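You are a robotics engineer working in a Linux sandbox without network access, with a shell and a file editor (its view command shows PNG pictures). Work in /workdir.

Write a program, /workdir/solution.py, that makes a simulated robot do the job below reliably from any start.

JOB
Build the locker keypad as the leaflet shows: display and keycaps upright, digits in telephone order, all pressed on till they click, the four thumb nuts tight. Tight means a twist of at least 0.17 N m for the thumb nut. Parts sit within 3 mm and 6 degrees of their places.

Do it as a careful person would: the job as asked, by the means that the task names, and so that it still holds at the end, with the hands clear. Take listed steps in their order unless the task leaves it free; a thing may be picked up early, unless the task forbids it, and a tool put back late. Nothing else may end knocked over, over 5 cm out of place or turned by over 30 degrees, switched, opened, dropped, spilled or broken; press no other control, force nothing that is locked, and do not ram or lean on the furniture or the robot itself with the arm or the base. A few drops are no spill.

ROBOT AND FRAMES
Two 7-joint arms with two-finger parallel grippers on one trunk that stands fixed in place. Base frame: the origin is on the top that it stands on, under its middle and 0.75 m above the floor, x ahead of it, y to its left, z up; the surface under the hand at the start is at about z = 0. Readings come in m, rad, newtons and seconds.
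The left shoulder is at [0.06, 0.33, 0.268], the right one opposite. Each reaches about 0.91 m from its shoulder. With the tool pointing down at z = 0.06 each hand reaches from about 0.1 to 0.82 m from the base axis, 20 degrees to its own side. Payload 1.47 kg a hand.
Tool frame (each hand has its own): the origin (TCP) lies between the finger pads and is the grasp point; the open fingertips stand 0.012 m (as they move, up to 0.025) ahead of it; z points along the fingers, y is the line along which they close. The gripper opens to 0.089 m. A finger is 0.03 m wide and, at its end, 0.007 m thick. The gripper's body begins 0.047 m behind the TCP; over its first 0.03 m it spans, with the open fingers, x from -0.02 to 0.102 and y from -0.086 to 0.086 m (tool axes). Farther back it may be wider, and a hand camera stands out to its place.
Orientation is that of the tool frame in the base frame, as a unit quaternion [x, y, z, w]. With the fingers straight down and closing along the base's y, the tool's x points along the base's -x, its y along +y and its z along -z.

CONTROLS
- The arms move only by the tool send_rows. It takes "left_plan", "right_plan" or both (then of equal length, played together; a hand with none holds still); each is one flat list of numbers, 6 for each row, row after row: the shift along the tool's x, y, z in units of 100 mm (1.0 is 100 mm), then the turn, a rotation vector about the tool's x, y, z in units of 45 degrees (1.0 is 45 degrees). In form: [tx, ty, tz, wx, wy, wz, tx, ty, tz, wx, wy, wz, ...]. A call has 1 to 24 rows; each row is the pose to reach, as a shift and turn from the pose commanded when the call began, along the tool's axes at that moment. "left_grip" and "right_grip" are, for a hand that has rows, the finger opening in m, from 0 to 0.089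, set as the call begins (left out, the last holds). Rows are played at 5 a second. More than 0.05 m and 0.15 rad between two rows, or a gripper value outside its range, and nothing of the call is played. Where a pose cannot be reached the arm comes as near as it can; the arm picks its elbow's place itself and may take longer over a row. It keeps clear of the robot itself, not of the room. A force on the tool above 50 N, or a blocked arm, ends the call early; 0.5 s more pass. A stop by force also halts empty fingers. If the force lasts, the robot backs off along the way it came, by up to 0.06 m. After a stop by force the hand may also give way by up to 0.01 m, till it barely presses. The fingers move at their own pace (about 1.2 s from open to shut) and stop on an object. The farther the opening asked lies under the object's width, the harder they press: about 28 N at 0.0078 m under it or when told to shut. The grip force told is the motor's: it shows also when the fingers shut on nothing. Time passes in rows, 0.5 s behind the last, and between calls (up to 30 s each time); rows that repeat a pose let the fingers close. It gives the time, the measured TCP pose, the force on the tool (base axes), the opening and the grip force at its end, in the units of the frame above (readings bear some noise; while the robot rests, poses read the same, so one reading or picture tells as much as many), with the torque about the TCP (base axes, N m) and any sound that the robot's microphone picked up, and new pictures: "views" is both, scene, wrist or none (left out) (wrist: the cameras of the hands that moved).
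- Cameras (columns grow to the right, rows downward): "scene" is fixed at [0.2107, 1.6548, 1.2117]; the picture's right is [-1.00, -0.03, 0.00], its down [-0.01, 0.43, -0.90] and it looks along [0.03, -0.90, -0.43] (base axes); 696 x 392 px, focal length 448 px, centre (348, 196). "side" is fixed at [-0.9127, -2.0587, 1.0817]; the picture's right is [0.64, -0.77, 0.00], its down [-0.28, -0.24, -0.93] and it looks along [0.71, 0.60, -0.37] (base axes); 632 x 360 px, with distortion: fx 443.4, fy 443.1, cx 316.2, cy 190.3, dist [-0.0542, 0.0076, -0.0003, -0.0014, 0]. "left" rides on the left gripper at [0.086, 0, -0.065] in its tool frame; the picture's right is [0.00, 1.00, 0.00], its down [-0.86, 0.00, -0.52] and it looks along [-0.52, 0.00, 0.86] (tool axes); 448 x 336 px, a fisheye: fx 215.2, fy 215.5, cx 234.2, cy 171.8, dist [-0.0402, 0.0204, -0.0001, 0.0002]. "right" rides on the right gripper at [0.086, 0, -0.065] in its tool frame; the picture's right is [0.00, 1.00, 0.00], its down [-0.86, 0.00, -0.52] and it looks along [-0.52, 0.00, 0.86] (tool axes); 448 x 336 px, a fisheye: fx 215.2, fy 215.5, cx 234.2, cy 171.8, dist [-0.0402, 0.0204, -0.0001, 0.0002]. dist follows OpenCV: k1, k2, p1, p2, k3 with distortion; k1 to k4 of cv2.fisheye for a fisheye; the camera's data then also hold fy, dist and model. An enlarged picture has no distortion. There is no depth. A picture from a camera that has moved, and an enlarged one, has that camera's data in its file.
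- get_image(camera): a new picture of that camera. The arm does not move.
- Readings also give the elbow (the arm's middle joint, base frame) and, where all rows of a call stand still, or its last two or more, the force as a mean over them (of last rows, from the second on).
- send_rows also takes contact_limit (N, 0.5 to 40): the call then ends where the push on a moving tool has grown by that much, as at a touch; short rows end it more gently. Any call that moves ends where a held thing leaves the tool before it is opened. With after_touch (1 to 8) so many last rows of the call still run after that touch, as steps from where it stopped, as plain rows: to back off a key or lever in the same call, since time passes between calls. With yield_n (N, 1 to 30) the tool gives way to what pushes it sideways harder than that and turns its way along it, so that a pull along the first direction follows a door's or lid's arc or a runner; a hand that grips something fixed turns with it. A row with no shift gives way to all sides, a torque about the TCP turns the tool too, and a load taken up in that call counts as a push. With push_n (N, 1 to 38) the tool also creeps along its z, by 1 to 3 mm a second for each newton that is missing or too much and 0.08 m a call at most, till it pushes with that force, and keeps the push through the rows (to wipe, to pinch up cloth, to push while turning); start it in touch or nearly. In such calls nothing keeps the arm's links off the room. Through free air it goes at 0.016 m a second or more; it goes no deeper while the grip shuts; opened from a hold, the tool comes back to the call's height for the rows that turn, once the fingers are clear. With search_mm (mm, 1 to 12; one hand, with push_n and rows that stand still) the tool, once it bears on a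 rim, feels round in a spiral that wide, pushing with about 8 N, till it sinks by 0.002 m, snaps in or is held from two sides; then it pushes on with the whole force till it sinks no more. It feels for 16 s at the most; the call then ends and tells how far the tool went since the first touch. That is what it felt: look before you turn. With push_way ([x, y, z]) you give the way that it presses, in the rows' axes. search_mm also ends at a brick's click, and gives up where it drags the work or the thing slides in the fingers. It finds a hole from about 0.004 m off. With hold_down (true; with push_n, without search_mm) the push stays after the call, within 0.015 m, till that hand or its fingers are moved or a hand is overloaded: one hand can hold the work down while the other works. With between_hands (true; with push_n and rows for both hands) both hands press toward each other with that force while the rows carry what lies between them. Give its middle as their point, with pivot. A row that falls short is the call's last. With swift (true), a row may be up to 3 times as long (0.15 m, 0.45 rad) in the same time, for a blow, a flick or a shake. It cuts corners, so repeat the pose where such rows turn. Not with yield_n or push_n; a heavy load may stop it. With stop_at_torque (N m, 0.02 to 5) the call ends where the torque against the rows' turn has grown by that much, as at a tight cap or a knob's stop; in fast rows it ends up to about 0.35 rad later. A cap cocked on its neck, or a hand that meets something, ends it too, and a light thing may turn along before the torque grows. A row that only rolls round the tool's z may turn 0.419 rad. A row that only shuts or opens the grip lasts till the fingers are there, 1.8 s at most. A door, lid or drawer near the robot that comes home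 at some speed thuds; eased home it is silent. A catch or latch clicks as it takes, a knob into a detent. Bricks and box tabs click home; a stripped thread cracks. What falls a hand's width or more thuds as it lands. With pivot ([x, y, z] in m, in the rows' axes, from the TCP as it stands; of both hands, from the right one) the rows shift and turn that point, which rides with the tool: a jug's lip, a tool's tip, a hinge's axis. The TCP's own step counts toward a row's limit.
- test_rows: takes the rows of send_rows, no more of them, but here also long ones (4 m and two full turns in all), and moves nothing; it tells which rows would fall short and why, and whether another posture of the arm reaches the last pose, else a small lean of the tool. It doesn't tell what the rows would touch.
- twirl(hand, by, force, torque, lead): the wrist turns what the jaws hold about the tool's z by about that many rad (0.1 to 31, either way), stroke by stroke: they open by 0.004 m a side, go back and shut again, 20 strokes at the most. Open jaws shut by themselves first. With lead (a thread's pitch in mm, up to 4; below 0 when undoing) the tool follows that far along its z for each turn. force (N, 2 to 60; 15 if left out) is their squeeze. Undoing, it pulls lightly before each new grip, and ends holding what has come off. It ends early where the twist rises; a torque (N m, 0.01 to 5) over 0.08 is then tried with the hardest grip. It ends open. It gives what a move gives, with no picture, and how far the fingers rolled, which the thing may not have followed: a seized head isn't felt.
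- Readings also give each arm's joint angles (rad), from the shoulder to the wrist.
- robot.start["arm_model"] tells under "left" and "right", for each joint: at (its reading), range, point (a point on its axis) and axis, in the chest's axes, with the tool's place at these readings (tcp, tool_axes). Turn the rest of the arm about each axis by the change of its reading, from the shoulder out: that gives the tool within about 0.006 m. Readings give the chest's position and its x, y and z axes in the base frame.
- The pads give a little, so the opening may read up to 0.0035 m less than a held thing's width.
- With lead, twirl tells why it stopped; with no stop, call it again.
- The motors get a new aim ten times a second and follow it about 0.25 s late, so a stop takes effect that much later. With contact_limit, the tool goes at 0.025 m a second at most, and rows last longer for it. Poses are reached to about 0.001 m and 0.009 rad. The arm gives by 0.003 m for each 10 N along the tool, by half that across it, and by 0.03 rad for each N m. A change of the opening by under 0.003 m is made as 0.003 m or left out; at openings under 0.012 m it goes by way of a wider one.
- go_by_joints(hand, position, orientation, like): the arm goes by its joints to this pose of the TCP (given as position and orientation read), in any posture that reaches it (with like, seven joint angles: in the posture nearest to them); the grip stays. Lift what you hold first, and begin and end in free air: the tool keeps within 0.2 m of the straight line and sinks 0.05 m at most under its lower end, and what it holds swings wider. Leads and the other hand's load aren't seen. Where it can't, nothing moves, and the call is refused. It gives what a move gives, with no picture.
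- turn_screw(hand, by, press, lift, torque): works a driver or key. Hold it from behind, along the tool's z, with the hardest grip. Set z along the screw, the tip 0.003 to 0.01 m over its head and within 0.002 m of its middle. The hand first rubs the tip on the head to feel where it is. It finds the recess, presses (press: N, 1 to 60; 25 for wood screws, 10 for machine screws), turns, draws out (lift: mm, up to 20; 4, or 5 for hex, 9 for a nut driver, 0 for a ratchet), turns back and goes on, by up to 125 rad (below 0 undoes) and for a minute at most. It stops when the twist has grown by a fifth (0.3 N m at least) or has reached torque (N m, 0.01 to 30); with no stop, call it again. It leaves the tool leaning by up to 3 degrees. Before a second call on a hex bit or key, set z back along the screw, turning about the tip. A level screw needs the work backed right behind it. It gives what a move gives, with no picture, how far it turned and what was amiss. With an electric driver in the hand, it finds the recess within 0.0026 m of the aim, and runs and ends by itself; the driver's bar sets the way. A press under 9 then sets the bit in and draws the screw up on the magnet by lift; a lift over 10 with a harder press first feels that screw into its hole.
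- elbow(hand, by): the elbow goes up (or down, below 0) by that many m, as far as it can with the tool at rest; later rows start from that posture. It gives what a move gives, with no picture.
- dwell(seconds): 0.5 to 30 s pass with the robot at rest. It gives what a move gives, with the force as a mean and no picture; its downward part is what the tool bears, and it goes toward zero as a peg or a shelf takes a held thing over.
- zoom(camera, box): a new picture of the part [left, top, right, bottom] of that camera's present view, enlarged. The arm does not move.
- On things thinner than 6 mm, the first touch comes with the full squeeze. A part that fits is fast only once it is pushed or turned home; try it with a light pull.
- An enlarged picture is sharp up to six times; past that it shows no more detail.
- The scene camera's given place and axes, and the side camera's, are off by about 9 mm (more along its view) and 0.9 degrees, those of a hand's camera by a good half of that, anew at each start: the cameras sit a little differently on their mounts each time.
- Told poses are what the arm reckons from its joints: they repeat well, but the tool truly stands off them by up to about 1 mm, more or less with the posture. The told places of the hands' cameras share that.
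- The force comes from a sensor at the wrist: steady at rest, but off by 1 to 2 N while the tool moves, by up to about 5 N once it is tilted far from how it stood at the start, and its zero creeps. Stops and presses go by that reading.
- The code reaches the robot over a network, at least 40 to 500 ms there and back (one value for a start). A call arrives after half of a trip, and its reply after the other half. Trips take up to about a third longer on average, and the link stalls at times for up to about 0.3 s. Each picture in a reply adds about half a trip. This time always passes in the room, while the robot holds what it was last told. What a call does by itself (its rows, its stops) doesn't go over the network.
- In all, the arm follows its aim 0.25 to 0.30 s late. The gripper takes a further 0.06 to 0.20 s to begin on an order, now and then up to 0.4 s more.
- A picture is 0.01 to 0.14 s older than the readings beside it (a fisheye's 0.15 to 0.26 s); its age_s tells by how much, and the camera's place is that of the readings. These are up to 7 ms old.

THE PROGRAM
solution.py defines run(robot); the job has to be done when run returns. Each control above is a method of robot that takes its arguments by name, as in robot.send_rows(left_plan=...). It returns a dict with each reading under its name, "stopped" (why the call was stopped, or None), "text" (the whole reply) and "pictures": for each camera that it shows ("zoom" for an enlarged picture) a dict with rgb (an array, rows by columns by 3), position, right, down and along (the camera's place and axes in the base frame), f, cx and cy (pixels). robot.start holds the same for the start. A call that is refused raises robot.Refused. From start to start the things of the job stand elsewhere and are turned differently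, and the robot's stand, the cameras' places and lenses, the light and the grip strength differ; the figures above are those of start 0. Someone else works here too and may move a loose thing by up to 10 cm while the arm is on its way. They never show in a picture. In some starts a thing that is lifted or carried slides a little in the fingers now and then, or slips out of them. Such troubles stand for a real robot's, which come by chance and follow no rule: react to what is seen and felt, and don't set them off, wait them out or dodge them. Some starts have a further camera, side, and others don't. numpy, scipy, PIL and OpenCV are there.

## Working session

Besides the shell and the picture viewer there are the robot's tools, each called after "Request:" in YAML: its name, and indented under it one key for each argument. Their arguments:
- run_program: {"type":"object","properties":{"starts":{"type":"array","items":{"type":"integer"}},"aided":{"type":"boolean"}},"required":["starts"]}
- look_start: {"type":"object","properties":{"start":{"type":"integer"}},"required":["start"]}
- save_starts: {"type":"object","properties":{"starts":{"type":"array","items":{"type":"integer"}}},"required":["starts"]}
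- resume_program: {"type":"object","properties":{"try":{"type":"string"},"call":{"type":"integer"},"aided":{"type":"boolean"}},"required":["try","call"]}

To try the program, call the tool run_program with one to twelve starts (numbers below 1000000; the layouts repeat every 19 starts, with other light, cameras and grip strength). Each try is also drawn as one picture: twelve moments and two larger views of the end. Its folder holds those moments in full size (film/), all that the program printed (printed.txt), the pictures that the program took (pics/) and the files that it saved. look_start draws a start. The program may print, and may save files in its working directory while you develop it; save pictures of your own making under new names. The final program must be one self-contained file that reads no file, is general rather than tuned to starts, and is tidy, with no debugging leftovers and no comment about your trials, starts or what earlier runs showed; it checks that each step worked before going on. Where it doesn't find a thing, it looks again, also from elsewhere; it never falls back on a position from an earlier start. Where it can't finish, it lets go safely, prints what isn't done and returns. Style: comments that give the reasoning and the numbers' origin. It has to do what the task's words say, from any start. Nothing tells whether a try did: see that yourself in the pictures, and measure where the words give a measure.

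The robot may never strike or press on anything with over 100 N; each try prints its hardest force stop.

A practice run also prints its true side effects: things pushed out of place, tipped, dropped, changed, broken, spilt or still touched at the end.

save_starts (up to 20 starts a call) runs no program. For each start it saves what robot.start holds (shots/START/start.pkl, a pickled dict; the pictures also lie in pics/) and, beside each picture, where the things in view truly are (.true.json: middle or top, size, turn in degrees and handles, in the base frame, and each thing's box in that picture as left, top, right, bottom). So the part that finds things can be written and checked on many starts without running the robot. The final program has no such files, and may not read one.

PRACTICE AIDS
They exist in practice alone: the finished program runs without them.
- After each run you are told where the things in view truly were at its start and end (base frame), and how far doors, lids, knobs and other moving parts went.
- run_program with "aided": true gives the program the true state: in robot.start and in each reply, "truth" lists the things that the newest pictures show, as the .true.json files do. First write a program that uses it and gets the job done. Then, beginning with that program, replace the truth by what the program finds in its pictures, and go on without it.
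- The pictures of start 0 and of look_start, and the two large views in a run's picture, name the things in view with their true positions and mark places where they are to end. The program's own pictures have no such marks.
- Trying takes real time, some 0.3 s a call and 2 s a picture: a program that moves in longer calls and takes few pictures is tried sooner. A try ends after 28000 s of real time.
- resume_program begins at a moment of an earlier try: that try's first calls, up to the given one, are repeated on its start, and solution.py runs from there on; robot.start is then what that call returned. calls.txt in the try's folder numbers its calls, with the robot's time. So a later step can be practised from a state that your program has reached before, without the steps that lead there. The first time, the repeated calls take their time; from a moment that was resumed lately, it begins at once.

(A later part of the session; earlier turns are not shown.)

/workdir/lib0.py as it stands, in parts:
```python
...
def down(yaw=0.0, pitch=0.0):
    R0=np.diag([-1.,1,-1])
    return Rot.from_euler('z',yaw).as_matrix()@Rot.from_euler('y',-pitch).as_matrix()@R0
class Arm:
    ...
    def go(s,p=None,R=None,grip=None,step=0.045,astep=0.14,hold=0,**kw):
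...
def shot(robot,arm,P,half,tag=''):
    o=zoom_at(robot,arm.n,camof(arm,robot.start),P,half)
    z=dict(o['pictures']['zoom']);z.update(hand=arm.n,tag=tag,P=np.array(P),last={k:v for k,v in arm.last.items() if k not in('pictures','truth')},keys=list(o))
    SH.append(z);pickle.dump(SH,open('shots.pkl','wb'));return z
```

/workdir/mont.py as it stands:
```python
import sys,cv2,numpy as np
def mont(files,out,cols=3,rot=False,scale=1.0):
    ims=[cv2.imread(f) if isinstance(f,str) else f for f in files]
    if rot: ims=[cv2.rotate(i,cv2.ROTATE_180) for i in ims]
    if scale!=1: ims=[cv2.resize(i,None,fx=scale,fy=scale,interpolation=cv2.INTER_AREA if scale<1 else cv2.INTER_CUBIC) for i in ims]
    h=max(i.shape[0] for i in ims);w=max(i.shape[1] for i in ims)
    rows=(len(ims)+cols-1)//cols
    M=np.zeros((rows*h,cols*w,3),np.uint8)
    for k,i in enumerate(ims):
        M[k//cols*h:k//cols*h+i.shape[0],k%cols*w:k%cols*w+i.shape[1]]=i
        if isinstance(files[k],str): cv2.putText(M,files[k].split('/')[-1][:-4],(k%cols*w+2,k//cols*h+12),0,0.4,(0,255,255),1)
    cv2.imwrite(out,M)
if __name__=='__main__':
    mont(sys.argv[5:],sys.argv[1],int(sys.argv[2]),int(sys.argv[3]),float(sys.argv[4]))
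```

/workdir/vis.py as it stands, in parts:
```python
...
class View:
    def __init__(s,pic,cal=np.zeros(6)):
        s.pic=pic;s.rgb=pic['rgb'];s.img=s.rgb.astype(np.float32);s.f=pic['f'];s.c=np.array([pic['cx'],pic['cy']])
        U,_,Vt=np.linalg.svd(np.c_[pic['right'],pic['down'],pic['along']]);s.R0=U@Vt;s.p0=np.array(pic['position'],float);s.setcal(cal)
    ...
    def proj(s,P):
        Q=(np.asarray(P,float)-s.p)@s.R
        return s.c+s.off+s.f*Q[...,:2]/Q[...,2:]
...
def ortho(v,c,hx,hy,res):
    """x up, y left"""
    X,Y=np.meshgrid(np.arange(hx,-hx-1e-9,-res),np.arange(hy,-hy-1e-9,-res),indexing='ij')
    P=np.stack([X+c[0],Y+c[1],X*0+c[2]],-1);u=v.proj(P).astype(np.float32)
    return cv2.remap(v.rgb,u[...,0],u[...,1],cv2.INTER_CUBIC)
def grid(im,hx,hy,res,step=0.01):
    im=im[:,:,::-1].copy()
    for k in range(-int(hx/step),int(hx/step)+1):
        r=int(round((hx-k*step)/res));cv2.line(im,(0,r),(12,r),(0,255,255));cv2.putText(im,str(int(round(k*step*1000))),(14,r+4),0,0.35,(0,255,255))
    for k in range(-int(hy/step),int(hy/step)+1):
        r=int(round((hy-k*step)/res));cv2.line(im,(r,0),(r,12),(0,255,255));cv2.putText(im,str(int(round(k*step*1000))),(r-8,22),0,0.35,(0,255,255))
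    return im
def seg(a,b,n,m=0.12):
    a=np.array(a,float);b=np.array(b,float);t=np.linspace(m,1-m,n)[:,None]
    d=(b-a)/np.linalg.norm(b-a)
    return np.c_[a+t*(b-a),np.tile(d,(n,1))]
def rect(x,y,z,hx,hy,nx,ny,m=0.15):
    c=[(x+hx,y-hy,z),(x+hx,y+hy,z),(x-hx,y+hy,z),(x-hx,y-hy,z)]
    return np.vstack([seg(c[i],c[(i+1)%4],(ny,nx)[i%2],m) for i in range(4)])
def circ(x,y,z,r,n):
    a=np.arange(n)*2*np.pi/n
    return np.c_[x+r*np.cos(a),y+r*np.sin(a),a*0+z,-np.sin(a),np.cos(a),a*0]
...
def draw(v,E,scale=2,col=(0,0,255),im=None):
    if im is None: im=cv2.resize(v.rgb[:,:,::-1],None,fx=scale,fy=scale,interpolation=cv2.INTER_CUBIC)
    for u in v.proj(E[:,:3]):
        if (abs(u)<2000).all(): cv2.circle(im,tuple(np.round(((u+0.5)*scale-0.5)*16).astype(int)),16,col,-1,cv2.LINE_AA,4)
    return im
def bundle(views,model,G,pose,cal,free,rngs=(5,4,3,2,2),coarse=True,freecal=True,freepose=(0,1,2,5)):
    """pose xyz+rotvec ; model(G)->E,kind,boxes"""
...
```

View /workdir/v/a.png

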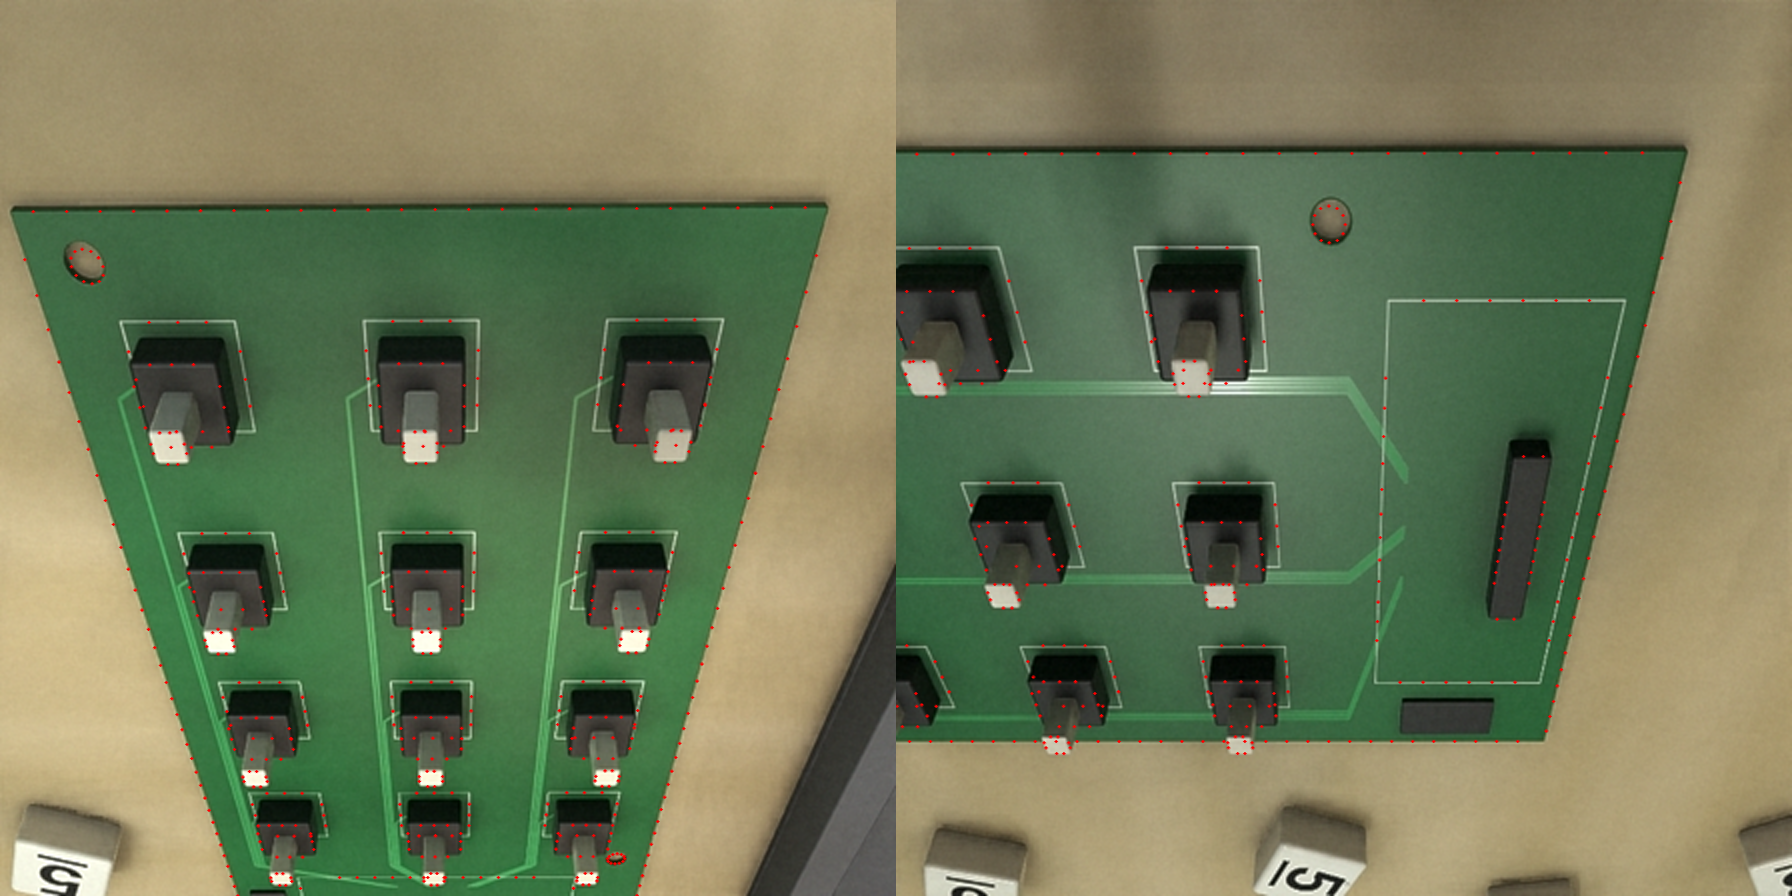

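```bash
cd /workdir; sed -i "s/s.c=np.array(\[pic\['cx'\],pic\['cy'\]\])/s.c=np.array([pic['cx'],pic['cy']])-0.5/" vis.py; cat > g2.py <<'E'
from vis import *
from mont import mont
S=pickle.load(open('runs/004_start7/shots.pkl','rb'))
cal=pickle.load(open('calR7.pkl','rb'))[:6]
V=[View(s,cal) for s in S if s['tag']=='housing']
c=[0.37,-0.021,0.04]
mont([grid(ortho(V[i],c,0.17,0.1,0.0004),0.17,0.1,0.0004) for i in (0,1,4,5)],'v/a.png',4)
G=dict(hx=.15,hy=.085,zt=.026,ix=.122,iy=.07,zf=.003,a0=.01,a1=.036,a2=.057,aw=.006,ah=.016)
def model(g):
    E=[rect(0,0,g['zt'],g['hx'],g['hy'],40,24,0.03),rect(0,0,g['zt'],g['ix'],g['iy'],40,24,0.03),rect(0,0,0,g['hx'],g['hy'],40,24,0.03)]
    B=[((-g['hx'],-g['hy'],-.001),(g['hx'],-g['iy'],g['zt'])),((-g['hx'],g['iy'],-.001),(g['hx'],g['hy'],g['zt'])),((-g['hx'],-g['hy'],-.001),(-g['ix'],g['hy'],g['zt'])),((g['ix'],-g['hy'],-.001),(g['hx'],g['hy'],g['zt']))]
    E=np.vstack(E)
    return E,np.zeros(len(E),bool),B
G,pose,cal,W=bundle(V,model,G,[.37,-.021,.0125,0,0,0],cal,['hx','hy','zt','ix','iy'],rngs=(7,7,7,5,3,2,2),coarse=False,freecal=False,freepose=(0,1,5))
mont([draw(V[i],W,1.5) for i in (0,1,2,4,5,6)],'v/b.png',3)
E
time python3 g2.py
```

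```text
0 med 1.567 1118 pose [370.53 -21.35  12.5    0.     0.     0.88] cal [ 5.43 -3.1   5.11  1.04 -3.03 -4.06]
1 med 1.533 1105 pose [370.8  -21.42  12.5    0.     0.     1.17] cal [ 5.43 -3.1   5.11  1.04 -3.03 -4.06]
2 med 0.624 1107 pose [ 3.7085e+02 -2.1600e+01  1.2500e+01  0.0000e+00  0.0000e+00  2.0000e-01] cal [ 5.43 -3.1   5.11  1.04 -3.03 -4.06]
3 med 0.66 1115 pose [ 3.7082e+02 -2.1530e+01  1.2500e+01  0.0000e+00  0.0000e+00  8.0000e-02] cal [ 5.43 -3.1   5.11  1.04 -3.03 -4.06]
4 med 0.56 1068 pose [ 3.707e+02 -2.153e+01  1.250e+01  0.000e+00  0.000e+00 -9.000e-02] cal [ 5.43 -3.1   5.11  1.04 -3.03 -4.06]
5 med 0.568 1046 pose [ 3.7065e+02 -2.1520e+01  1.2500e+01  0.0000e+00  0.0000e+00 -2.0000e-02] cal [ 5.43 -3.1   5.11  1.04 -3.03 -4.06]
6 med 0.56 1046 pose [ 3.7063e+02 -2.1510e+01  1.2500e+01  0.0000e+00  0.0000e+00  2.0000e-02] cal [ 5.43 -3.1   5.11  1.04 -3.03 -4.06]
[0.58, 0.27, 0.67, 0.34, 1.06, 0.42, 0.51, 0.45]
{'hx': 149.93, 'hy': 84.64, 'zt': 25.46, 'ix': 121.6, 'iy': 72.51}
real	0m3.353s
user	0m4.014s
sys	0m0.700s
```

View /workdir/v/a.png

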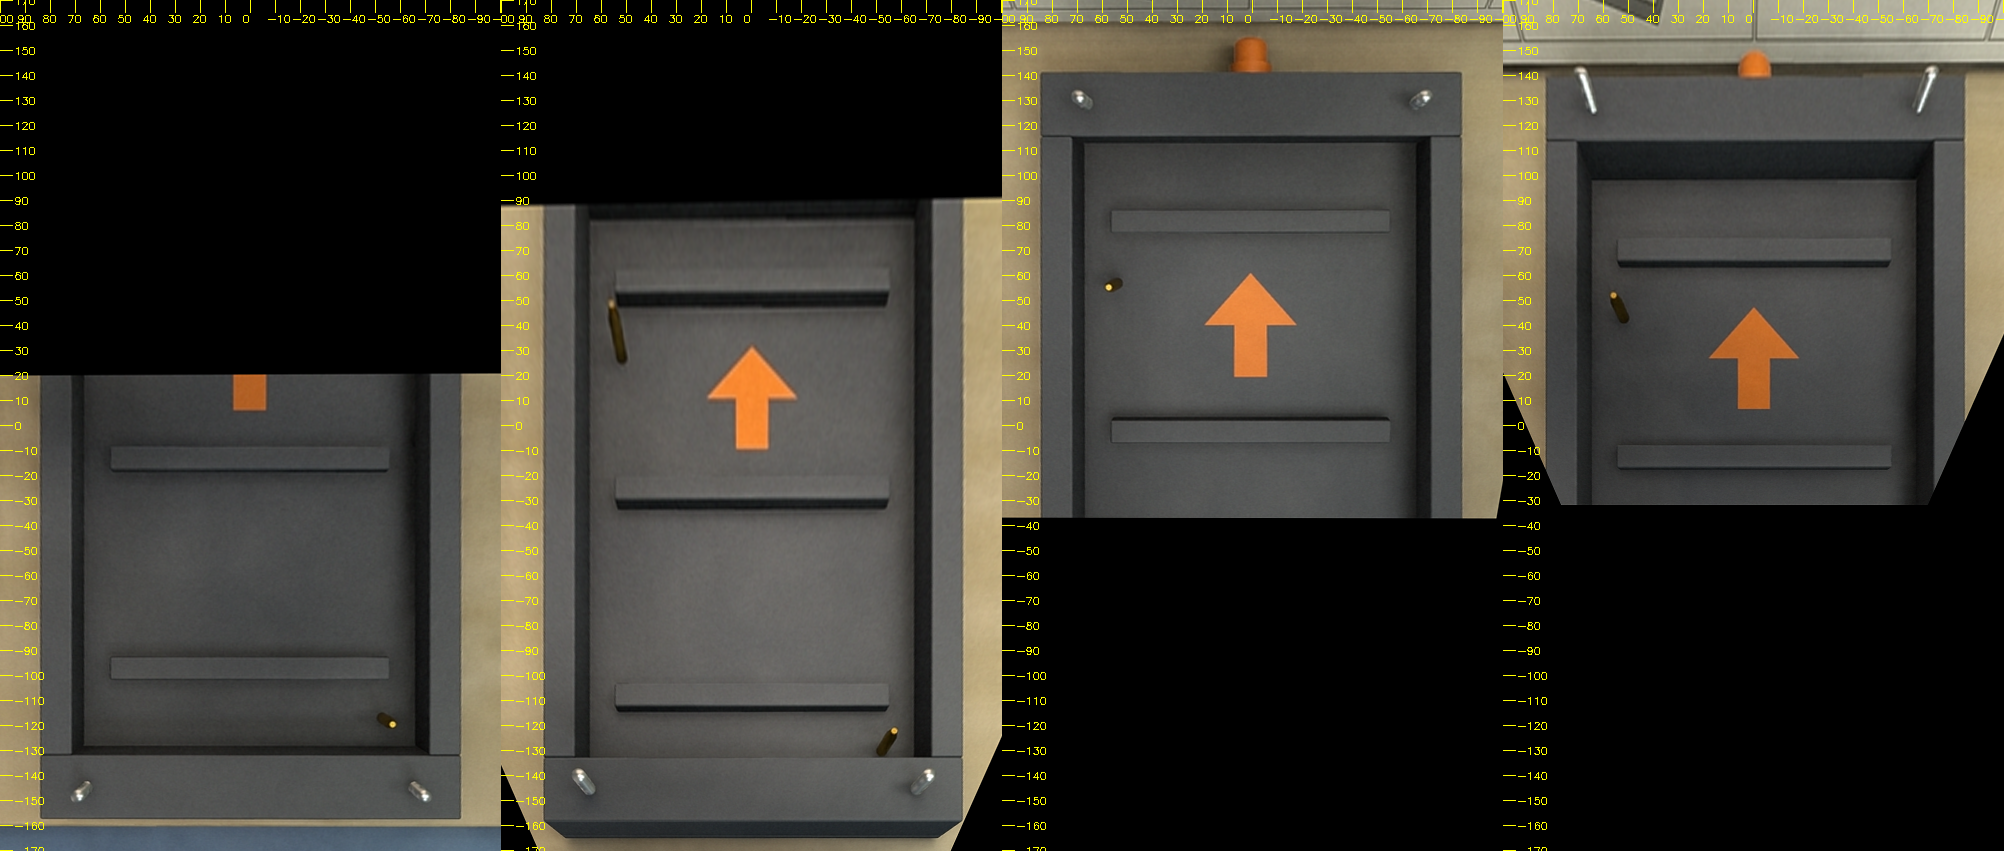

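View /workdir/v/b.png

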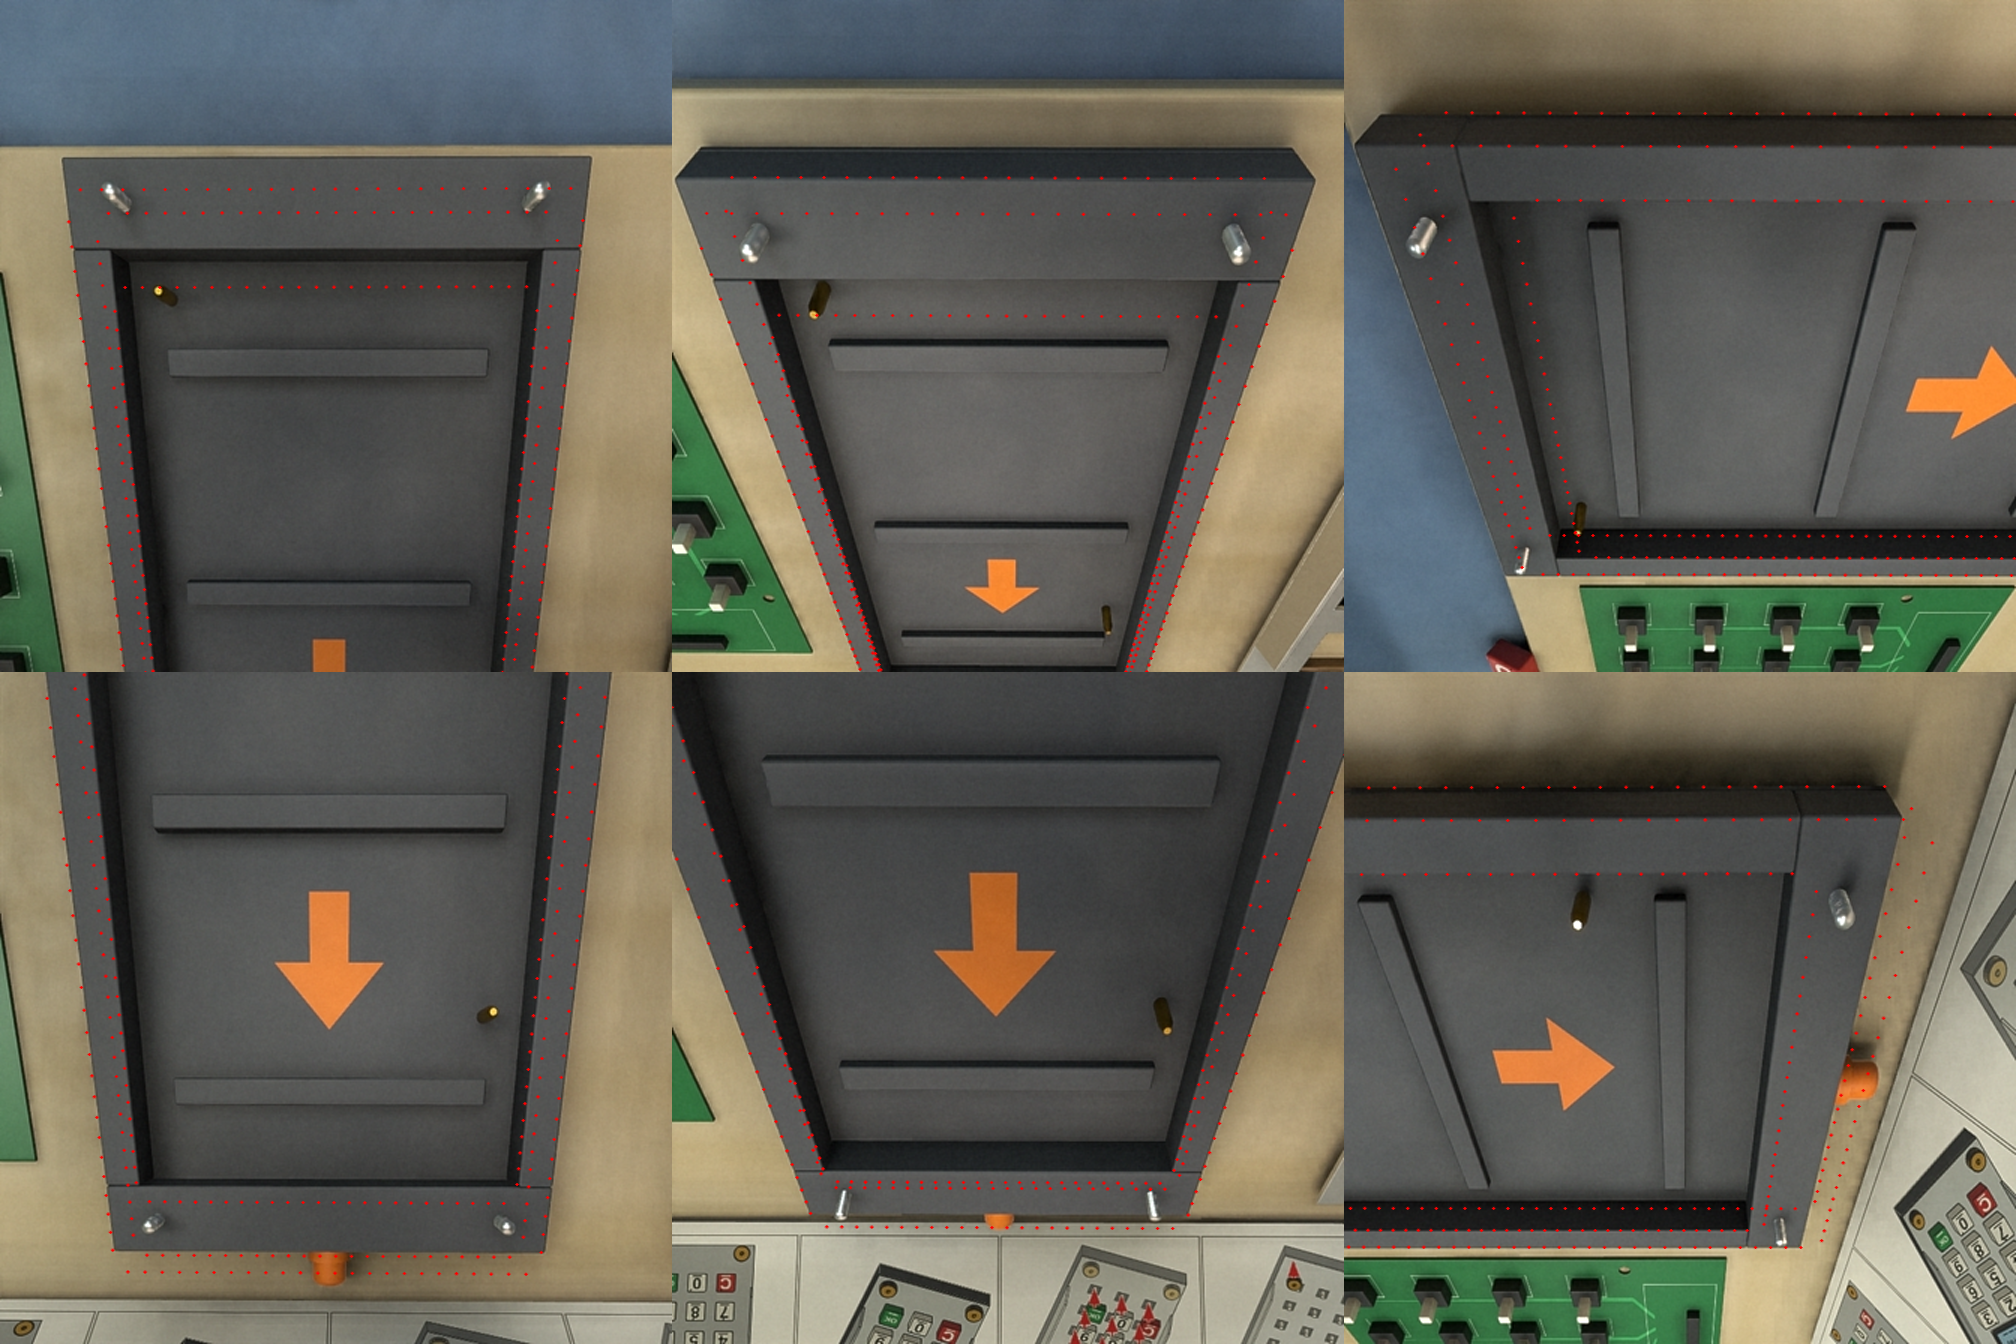

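```bash
cd /workdir; cat > g2.py <<'E'
from vis import *
from mont import mont
np.set_printoptions(suppress=True,linewidth=150)
S=pickle.load(open('runs/004_start7/shots.pkl','rb'))
cal=pickle.load(open('calR7.pkl','rb'))[:6]
V=[View(s,cal) for s in S if s['tag']=='housing']
G=dict(hx=.15,hy=.085,zt=.026,ix=.124,iy=.072,zf=.003,a0=.027,a1=.05,a2=.072,aw=.007,ah=.02,r0=-.09,r1=.0,r2=.09,rw=.005,rl=.06,rz=.008)
def model(g):
    z=g['zf'];A=[(g['a0'],-g['aw'],z),(g['a0'],g['aw'],z),(g['a1'],g['aw'],z),(g['a1'],g['ah'],z),(g['a2'],0,z),(g['a1'],-g['ah'],z),(g['a1'],-g['aw'],z)]
    E=[rect(0,0,g['zt'],g['hx'],g['hy'],40,24,0.03),rect(0,0,g['zt'],g['ix'],g['iy'],40,24,0.03),rect(0,0,0,g['hx'],g['hy'],40,24,0.03)]+[seg(A[i],A[(i+1)%7],6) for i in range(7)]
    E+=[rect(g[k],0,g['rz'],g['rw'],g['rl'],3,12) for k in('r0','r1','r2')]
    B=[((-g['hx'],-g['hy'],-.001),(g['hx'],-g['iy'],g['zt'])),((-g['hx'],g['iy'],-.001),(g['hx'],g['hy'],g['zt'])),((-g['hx'],-g['hy'],-.001),(-g['ix'],g['hy'],g['zt'])),((g['ix'],-g['hy'],-.001),(g['hx'],g['hy'],g['zt']))]
    E=np.vstack(E)
    return E,np.zeros(len(E),bool),B
G,pose,cal,W=bundle(V,model,G,[.362,-.0215,.0125,0,0,0],cal,list(G),rngs=(5,5,6,6,5,3,2,2,2),coarse=False,freecal=False,freepose=(0,1,5))
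mont([draw(V[i],W,1.5) for i in (0,1,2,4,5,6)],'v/b.png',3)
def tri(obs):
    def r(P): return np.concatenate([V[i].proj(P)-((np.array(u)+.5)/1.5-.5) for i,u in obs])
    o=least_squares(r,[.36,0,.03],x_scale=.001);return ((o.x-pose[:3])*1000).round(1),abs(o.fun).max().round(1)
print('pin near',tri([(0,(158,290)),(1,(815-672,314)),(2,(1578-1344,533))]))
print('pin far',tri([(4,(493,1011-672)),(5,(1168-672,1030-672)),(6,(1577-1344,925-672))]))
print('stud',tri([(0,(108,189)),(1,(748-672,257)),(2,(1521-1344,571))]))
print('stud',tri([(4,(509,1229-672)),(5,(1156-672,1219-672)),(6,(1845-1344,926-672))]))
V=[View(s) for s in S if s['tag']=='plate']
G=dict(hx=.15,hy=.085,r0=.04,p=.044,hs=.009,wx=.094,whx=.023,why=.048,sx=.138,sy=.066,sr=.0035,fz=.028,fx=.08,fy=.085)
def model(g):
    E=[rect(0,0,0,g['hx'],g['hy'],40,24,0.03),rect(g['wx'],0,0,g['whx'],g['why'],8,16)];B=[]
    for i in range(4):
        for j in (-1,0,1):
            E+=[rect(g['r0']-i*g['p'],j*g['p'],0,g['hs'],g['hs'],3,3,0.25)]
    for a in(-1,1):
        for b in (-1,1):E+=[circ(a*g['sx'],b*g['sy'],0,g['sr'],12)]
        B+=[((-.085,a*.084-.002,-.003),(.085,a*.084+.002,.027))]
        E+=[seg((-g['fx'],a*g['fy'],g['fz']),(g['fx'],a*g['fy'],g['fz']),20)]
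    E=np.vstack(E)
    return E,np.zeros(len(E),bool),B
G,pose,cal,W=bundle(V,model,G,[.37,.215,.023,0,0,0],np.zeros(6),[k for k in G if k!='p'],rngs=(6,6,5,4,3,3,2,2,1.5))
pickle.dump(cal,open('calL7.pkl','wb'))
mont([draw(V[i],W,1.5) for i in (8,9,10,11,12,13)],'v/a.png',3)
E
time python3 g2.py
```

```text
0 med 0.868 2100 pose [361.89 -21.56  12.5    0.     0.     0.63] cal [ 5.43 -3.1   5.11  1.04 -3.03 -4.06]
1 med 0.865 2101 pose [361.88 -21.56  12.5    0.     0.     0.72] cal [ 5.43 -3.1   5.11  1.04 -3.03 -4.06]
2 med 0.543 2135 pose [361.88 -21.55  12.5    0.     0.     0.19] cal [ 5.43 -3.1   5.11  1.04 -3.03 -4.06]
3 med 0.472 2216 pose [361.87 -21.55  12.5    0.     0.     0.1 ] cal [ 5.43 -3.1   5.11  1.04 -3.03 -4.06]
4 med 0.447 2217 pose [361.86 -21.57  12.5    0.     0.    -0.03] cal [ 5.43 -3.1   5.11  1.04 -3.03 -4.06]
5 med 0.415 2215 pose [361.83 -21.62  12.5    0.     0.    -0.35] cal [ 5.43 -3.1   5.11  1.04 -3.03 -4.06]
6 med 0.308 2184 pose [361.74 -21.77  12.5    0.     0.    -0.12] cal [ 5.43 -3.1   5.11  1.04 -3.03 -4.06]
7 med 0.288 2134 pose [361.73 -21.79  12.5    0.     0.    -0.18] cal [ 5.43 -3.1   5.11  1.04 -3.03 -4.06]
8 med 0.286 2122 pose [361.73 -21.79  12.5    0.     0.    -0.2 ] cal [ 5.43 -3.1   5.11  1.04 -3.03 -4.06]
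[0.73, 0.15, 0.33, 0.33, 0.96, 0.14, 0.33, 0.44]
{'hx': 149.72, 'hy': 84.59, 'zt': 25.84, 'ix': 124.03, 'iy': 72.1, 'zf': 6.39, 'a0': 22.44, 'a1': 44.97, 'a2': 67.84, 'aw': 7.15, 'ah': 20.34, 'r0': -89.57, 'r1': 0.12, 'r2': 90.09, 'rw': 4.76, 'rl': 59.36, 'rz': 11.39}
pin near (array([-112. ,  -57. ,   24.1]), np.float64(0.8))
pin far (array([62.8, 58.7, 23.2]), np.float64(1.0))
stud (array([-136.4,  -65.2,   40.7]), np.float64(0.9))
stud (array([136.6,  66.4,  41.4]), np.float64(1.3))
0 med 0.385 3792 pose [369.74 214.55  22.55   0.     0.    -0.03] cal [ 3.97  2.66  9.08  4.94 -0.92  3.1 ]
1 med 0.302 4294 pose [369.7  214.62  22.49   0.     0.     0.91] cal [ 3.95  2.11  9.56  3.24 -0.22  3.01]
2 med 0.19 4307 pose [369.69 214.62  22.53   0.     0.     0.77] cal [ 3.89  1.76 10.41  3.1  -0.18  3.16]
3 med 0.185 4309 pose [369.69 214.62  22.51   0.     0.     0.81] cal [ 3.88  1.74 10.43  3.11 -0.15  3.11]
4 med 0.17 3825 pose [369.68 214.6   22.49   0.     0.     0.76] cal [ 3.9   1.74 10.45  3.27 -0.18  3.13]
5 med 0.171 3825 pose [369.68 214.6   22.49   0.     0.     0.74] cal [ 3.9   1.75 10.45  3.27 -0.18  3.14]
6 med 0.164 3824 pose [369.69 214.59  22.45   0.     0.     0.78] cal [ 3.89  1.69 10.46  3.18 -0.17  3.15]
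7 med 0.164 3824 pose [369.69 214.59  22.45   0.     0.     0.78] cal [ 3.89  1.69 10.46  3.18 -0.17  3.15]
8 med 0.162 3823 pose [369.69 214.59  22.43   0.     0.     0.85] cal [ 3.89  1.65 10.46  3.11 -0.16  3.12]
[0.12, 0.11, 0.25, 0.16, 0.11, 0.1, 0.1, 0.2, 0.22, 0.16, 0.27, 0.62, 0.24, 0.33]
{'hx': 149.76, 'hy': 84.65, 'r0': 40.04, 'hs': 9.11, 'wx': 93.9, 'whx': 22.65, 'why': 47.57, 'sx': 136.95, 'sy': 65.96, 'sr': 3.28, 'fz': 26.28, 'fx': 62.45, 'fy': 84.76}
real	0m19.312s
user	0m30.592s
sys	0m0.458s
```

View /workdir/v/a.png

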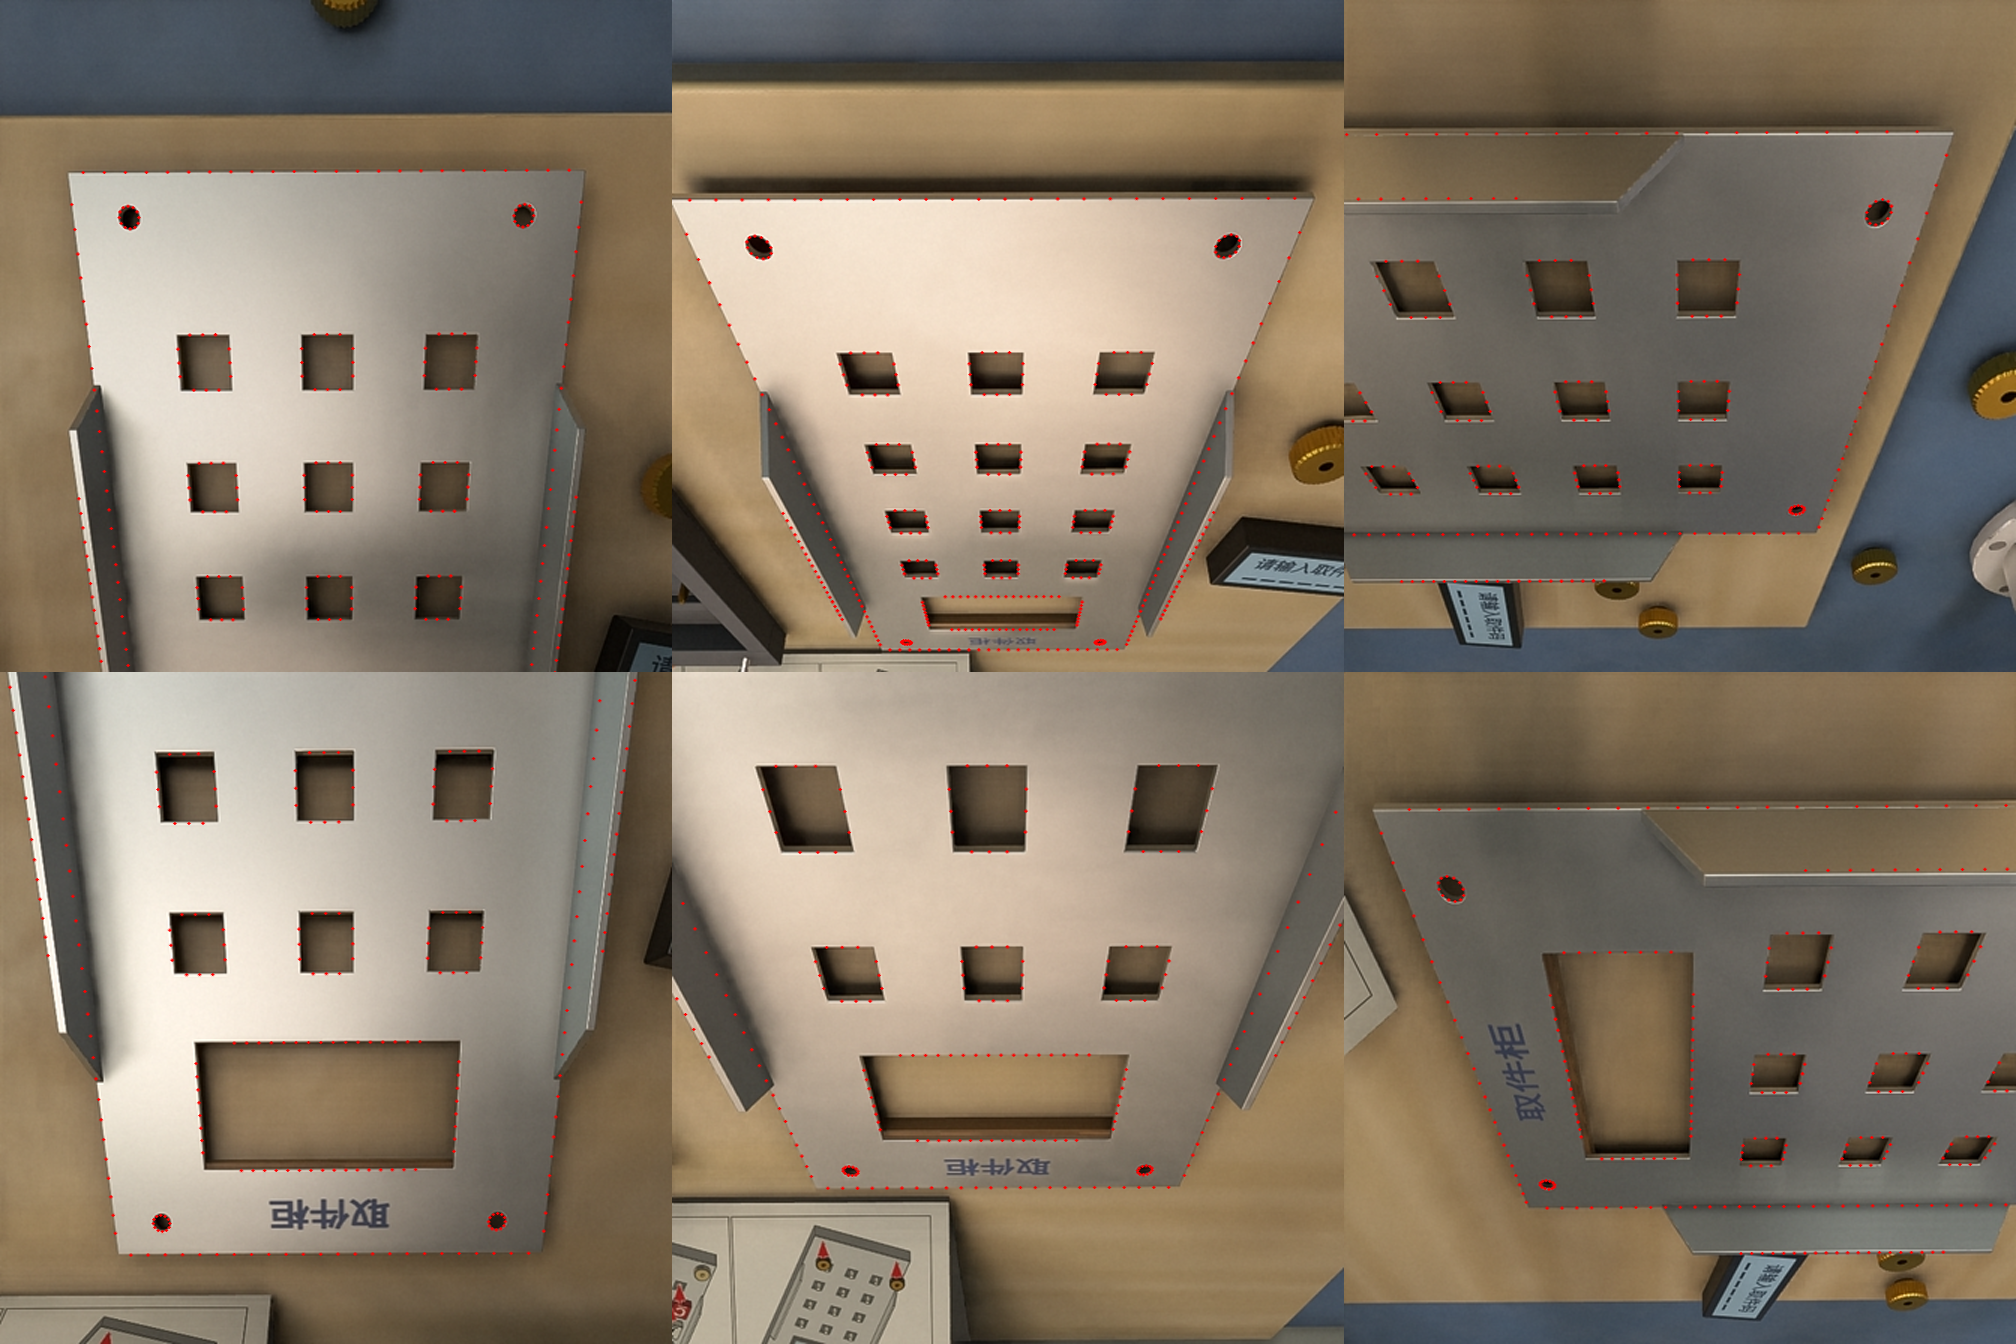

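```bash
cd /workdir; cat >> lib0.py <<'E'
def st(o,n,tag=''):
    print(tag,'t',o['t'],n,o[n+'_position'],o[n+'_orientation'],'F',o.get(n+'_mean force',o[n+'_wrist_force']),'M',o[n+'_moment'],'open',o[n+'_opening'],'gf',o[n+'_grip_force'],'stop',o['stopped'],{k:v for k,v in o.items() if not k.startswith(('left_','right_','chest','head','left j','right j')) and k not in('t','text','stopped','pictures','truth')})
d=np.radians
E
cp lib0.py solution.py
cat >> solution.py <<'E'
def run(robot):
    L=Arm(robot,'left');R=Arm(robot,'right')
    # finger geometry
    L.go([0.45,0.0,0.2],down(d(-20),0))
    R.go([0.28,-0.39,0.1],down(0,0))
    for g in (0.089,0.06,0.04,0.028,0.016,0.0):
        o=R.go([0.28,-0.39,0.045],down(0,0),grip=g,hold=6);st(o,'right')
        shot(robot,R,R.p,0.06,'fingers')
        o=R.go([0.28,-0.39,0.02],contact_limit=3,step=0.0015);st(o,'right','touch')
    R.go([0.28,-0.39,0.1],grip=0.05)
    # keycap five
    y=d(-113+90)
    o=R.go([0.414,-0.325,0.08],down(y,0),grip=0.045,hold=2)
    o=R.go([0.414,-0.325,0.039],hold=2)
    o=R.go(grip=0.015,hold=6);st(o,'right','grip')
    o=R.go([0.414,-0.325,0.15],hold=3);st(o,'right','lift')
    shot(robot,R,R.p-[0,0,0.015],0.03,'held')
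    # display
    y=d(80-90+90)
    o=L.go([0.404,0.376,0.15],down(y,0),grip=0.06,hold=2)
    o=L.go([0.404,0.376,0.038],hold=2)
    o=L.go(grip=0.025,hold=6);st(o,'left','grip')
    o=L.go([0.404,0.376,0.25],hold=3);st(o,'left','lift')
    shot(robot,L,L.p-[0,0,0.015],0.06,'held')
    # show to each other
    Rl=Rot.from_euler('x',d(-80)).as_matrix()@down(0,0)
    Rr=Rot.from_euler('x',d(80)).as_matrix()@down(0,0)
    o=L.go([0.36,0.1,0.3],Rl,hold=2);st(o,'left')
    o=R.go([0.44,-0.1,0.3],Rr,hold=2);st(o,'right')
    robot.get_image(camera='left');robot.get_image(camera='right')
    shot(robot,R,L.p+L.R[:,2]*0.02,0.06,'under')
    o=L.go([0.50,0.08,0.3],Rl,hold=2);st(o,'left')
    shot(robot,L,R.p+R.R[:,2]*0.02,0.03,'under')
    o=L.go([0.44,0.08,0.3],Rl,hold=2);st(o,'left')
    shot(robot,L,R.p+R.R[:,2]*0.02,0.03,'under')
    shot(robot,R,L.p+L.R[:,2]*0.02,0.06,'under')
E
```

```text
(no output)
```

Request:
run_program:
  starts: [7]
  aided: true

```text
start 7: the program ran to its end; ended at 64 s after 41 calls; force stops 0; side effects: keypad display is still touched; keypad key five is still touched; picture: runs/005_start7/film.png
truly, at the start (base frame, m): grey keypad housing middle [0.37, -0.02, 0.032], turned -90.0 degrees; green circuit board middle [0.36, -0.21, 0.025], turned -90.0 degrees; front plate middle [0.37, 0.215, 0.035], turned -90.0 degrees; display middle [0.404, 0.376, 0.021], turned 80.0 degrees; thumb nut middle [0.301, 0.403, 0.02], turned -160.0 degrees; thumb nut middle [0.322, 0.349, 0.02], turned 109.0 degrees; thumb nut middle [0.162, 0.221, 0.008], turned -110.0 degrees; thumb nut middle [0.175, 0.354, 0.008], turned -17.0 degrees; one keycap middle [0.489, -0.361, 0.02], turned -79.0 degrees; two keycap middle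 [0.179, -0.377, 0.008], turned 95.0 degrees; three keycap middle [0.422, -0.489, 0.008], turned 154.0 degrees; four keycap middle [0.207, -0.44, 0.02], turned -169.0 degrees; five keycap middle [0.414, -0.325, 0.02], turned -113.0 degrees; six keycap middle [0.307, -0.335, 0.02], turned 162.0 degrees; seven keycap middle [0.207, -0.32, 0.02], turned -127.0 degrees; eight keycap middle [0.566, -0.325, 0.02], turned -151.0 degrees
truly, at the end (base frame, m): grey keypad housing middle [0.37, -0.02, 0.032], turned -90.0 degrees; green circuit board middle [0.36, -0.21, 0.025], turned -90.0 degrees; front plate middle [0.37, 0.215, 0.035], turned -90.0 degrees; display middle [0.441, 0.064, 0.297], turned 0.0 degrees; thumb nut middle [0.301, 0.403, 0.02], turned -160.0 degrees; thumb nut middle [0.322, 0.349, 0.02], turned 109.0 degrees; thumb nut middle [0.162, 0.221, 0.008], turned -110.0 degrees; thumb nut middle [0.175, 0.354, 0.008], turned -17.0 degrees; one keycap middle [0.489, -0.361, 0.02], turned -79.0 degrees; two keycap middle [0.179, -0.377, 0.008], turned 95.0 degrees; three keycap middle [0.422, -0.489, 0.008], turned 154.0 degrees; four keycap middle [0.207, -0.44, 0.02], turned -169.0 degrees; five keycap middle [0.44, -0.082, 0.296], turned -90.0 degrees; six keycap middle [0.307, -0.347, 0.026], turned 153.0 degrees; seven keycap middle [0.207, -0.32, 0.02], turned -127.0 degrees; eight keycap middle [0.566, -0.325, 0.02], turned -151.0 degrees
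changed by as much as was asked; the commanded pose now lies on the row's line, as far along as the tool got
touch t 26.7 right [0.2797, -0.3904, 0.0373] [-0.001, 1.0, 0.0, -0.001] F [0.1, 0.1, 0.4] M [-0.02, 0.02, 0.0] open 0.0161 gf 0.0 stop stopped in row 7 (right hand): the force on the tool changed by as much as was asked; the commanded pose now lies on the row's line, as far along as the tool got {'stopped in row 7 (right hand)': "the force on the tool changed by as much as was asked; the commanded pose now lies on the row's line, as far along as the tool got"}
 t 28.9 right [0.2809, -0.3894, 0.0444] [-0.001, 1.0, 0.0, -0.001] F [-0.03, 0.31, 0.0] M [-0.05, 0.0, 0.0] open 0.0 gf 22.8 stop None {}
stopped stopped in row 8 (right hand): the force on the tool changed by as much as was asked; the commanded pose now lies on the row's line, as far along as the tool got
touch t 31.4 right [0.2809, -0.3893, 0.0365] [-0.001, 1.0, 0.0, -0.001] F [0.3, 0.3, 0.5] M [-0.02, 0.02, 0.0] open 0.0 gf 22.0 stop stopped in row 8 (right hand): the force on the tool changed by as much as was asked; the commanded pose now lies on the row's line, as far along as the tool got {'stopped in row 8 (right hand)': "the force on the tool changed by as much as was asked; the commanded pose now lies on the row's line, as far along as the tool got"}
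grip t 39.0 right [0.4138, -0.326, 0.0391] [0.2, 0.98, 0.0, 0.002] F [0.21, 0.05, 0.08] M [-0.02, 0.06, 0.0] open 0.0281 gf 28.2 stop None {}
lift t 41.0 right [0.4135, -0.3256, 0.1502] [0.2, 0.98, 0.0, 0.002] F [-0.39, -0.07, 0.37] M [0.01, 0.03, 0.0] open 0.0281 gf 27.5 stop None {}
grip t 49.4 left [0.4031, 0.3756, 0.0368] [-0.643, 0.766, 0.002, -0.004] F [0.34, 0.04, 0.52] M [-0.06, 0.04, 0.01] open 0.04 gf 27.5 stop None {}
lift t 51.7 left [0.4039, 0.3758, 0.2491] [-0.643, 0.766, 0.001, -0.004] F [-0.16, 0.02, 0.03] M [0.0, 0.02, 0.0] open 0.04 gf 28.3 stop None {}
 t 55.9 left [0.3605, 0.1004, 0.2999] [-0.001, 0.765, -0.644, 0.0] F [-0.08, -0.08, -0.66] M [-0.07, 0.01, 0.06] open 0.04 gf 27.8 stop None {}
 t 59.2 right [0.4405, -0.1002, 0.2995] [0.001, 0.768, 0.641, 0.001] F [0.76, 0.63, -0.18] M [0.09, -0.04, 0.04] open 0.0281 gf 27.9 stop None {}
 t 62.0 left [0.5007, 0.0803, 0.2989] [-0.001, 0.766, -0.643, 0.001] F [0.16, 0.29, -0.59] M [-0.04, 0.01, 0.07] open 0.04 gf 28.2 stop None {}
 t 63.8 left [0.4404, 0.0801, 0.2999] [-0.001, 0.765, -0.644, 0.0] F [-0.67, 0.33, -0.51] M [-0.05, 0.02, 0.05] open 0.04 gf 28.4 stop None {}
```

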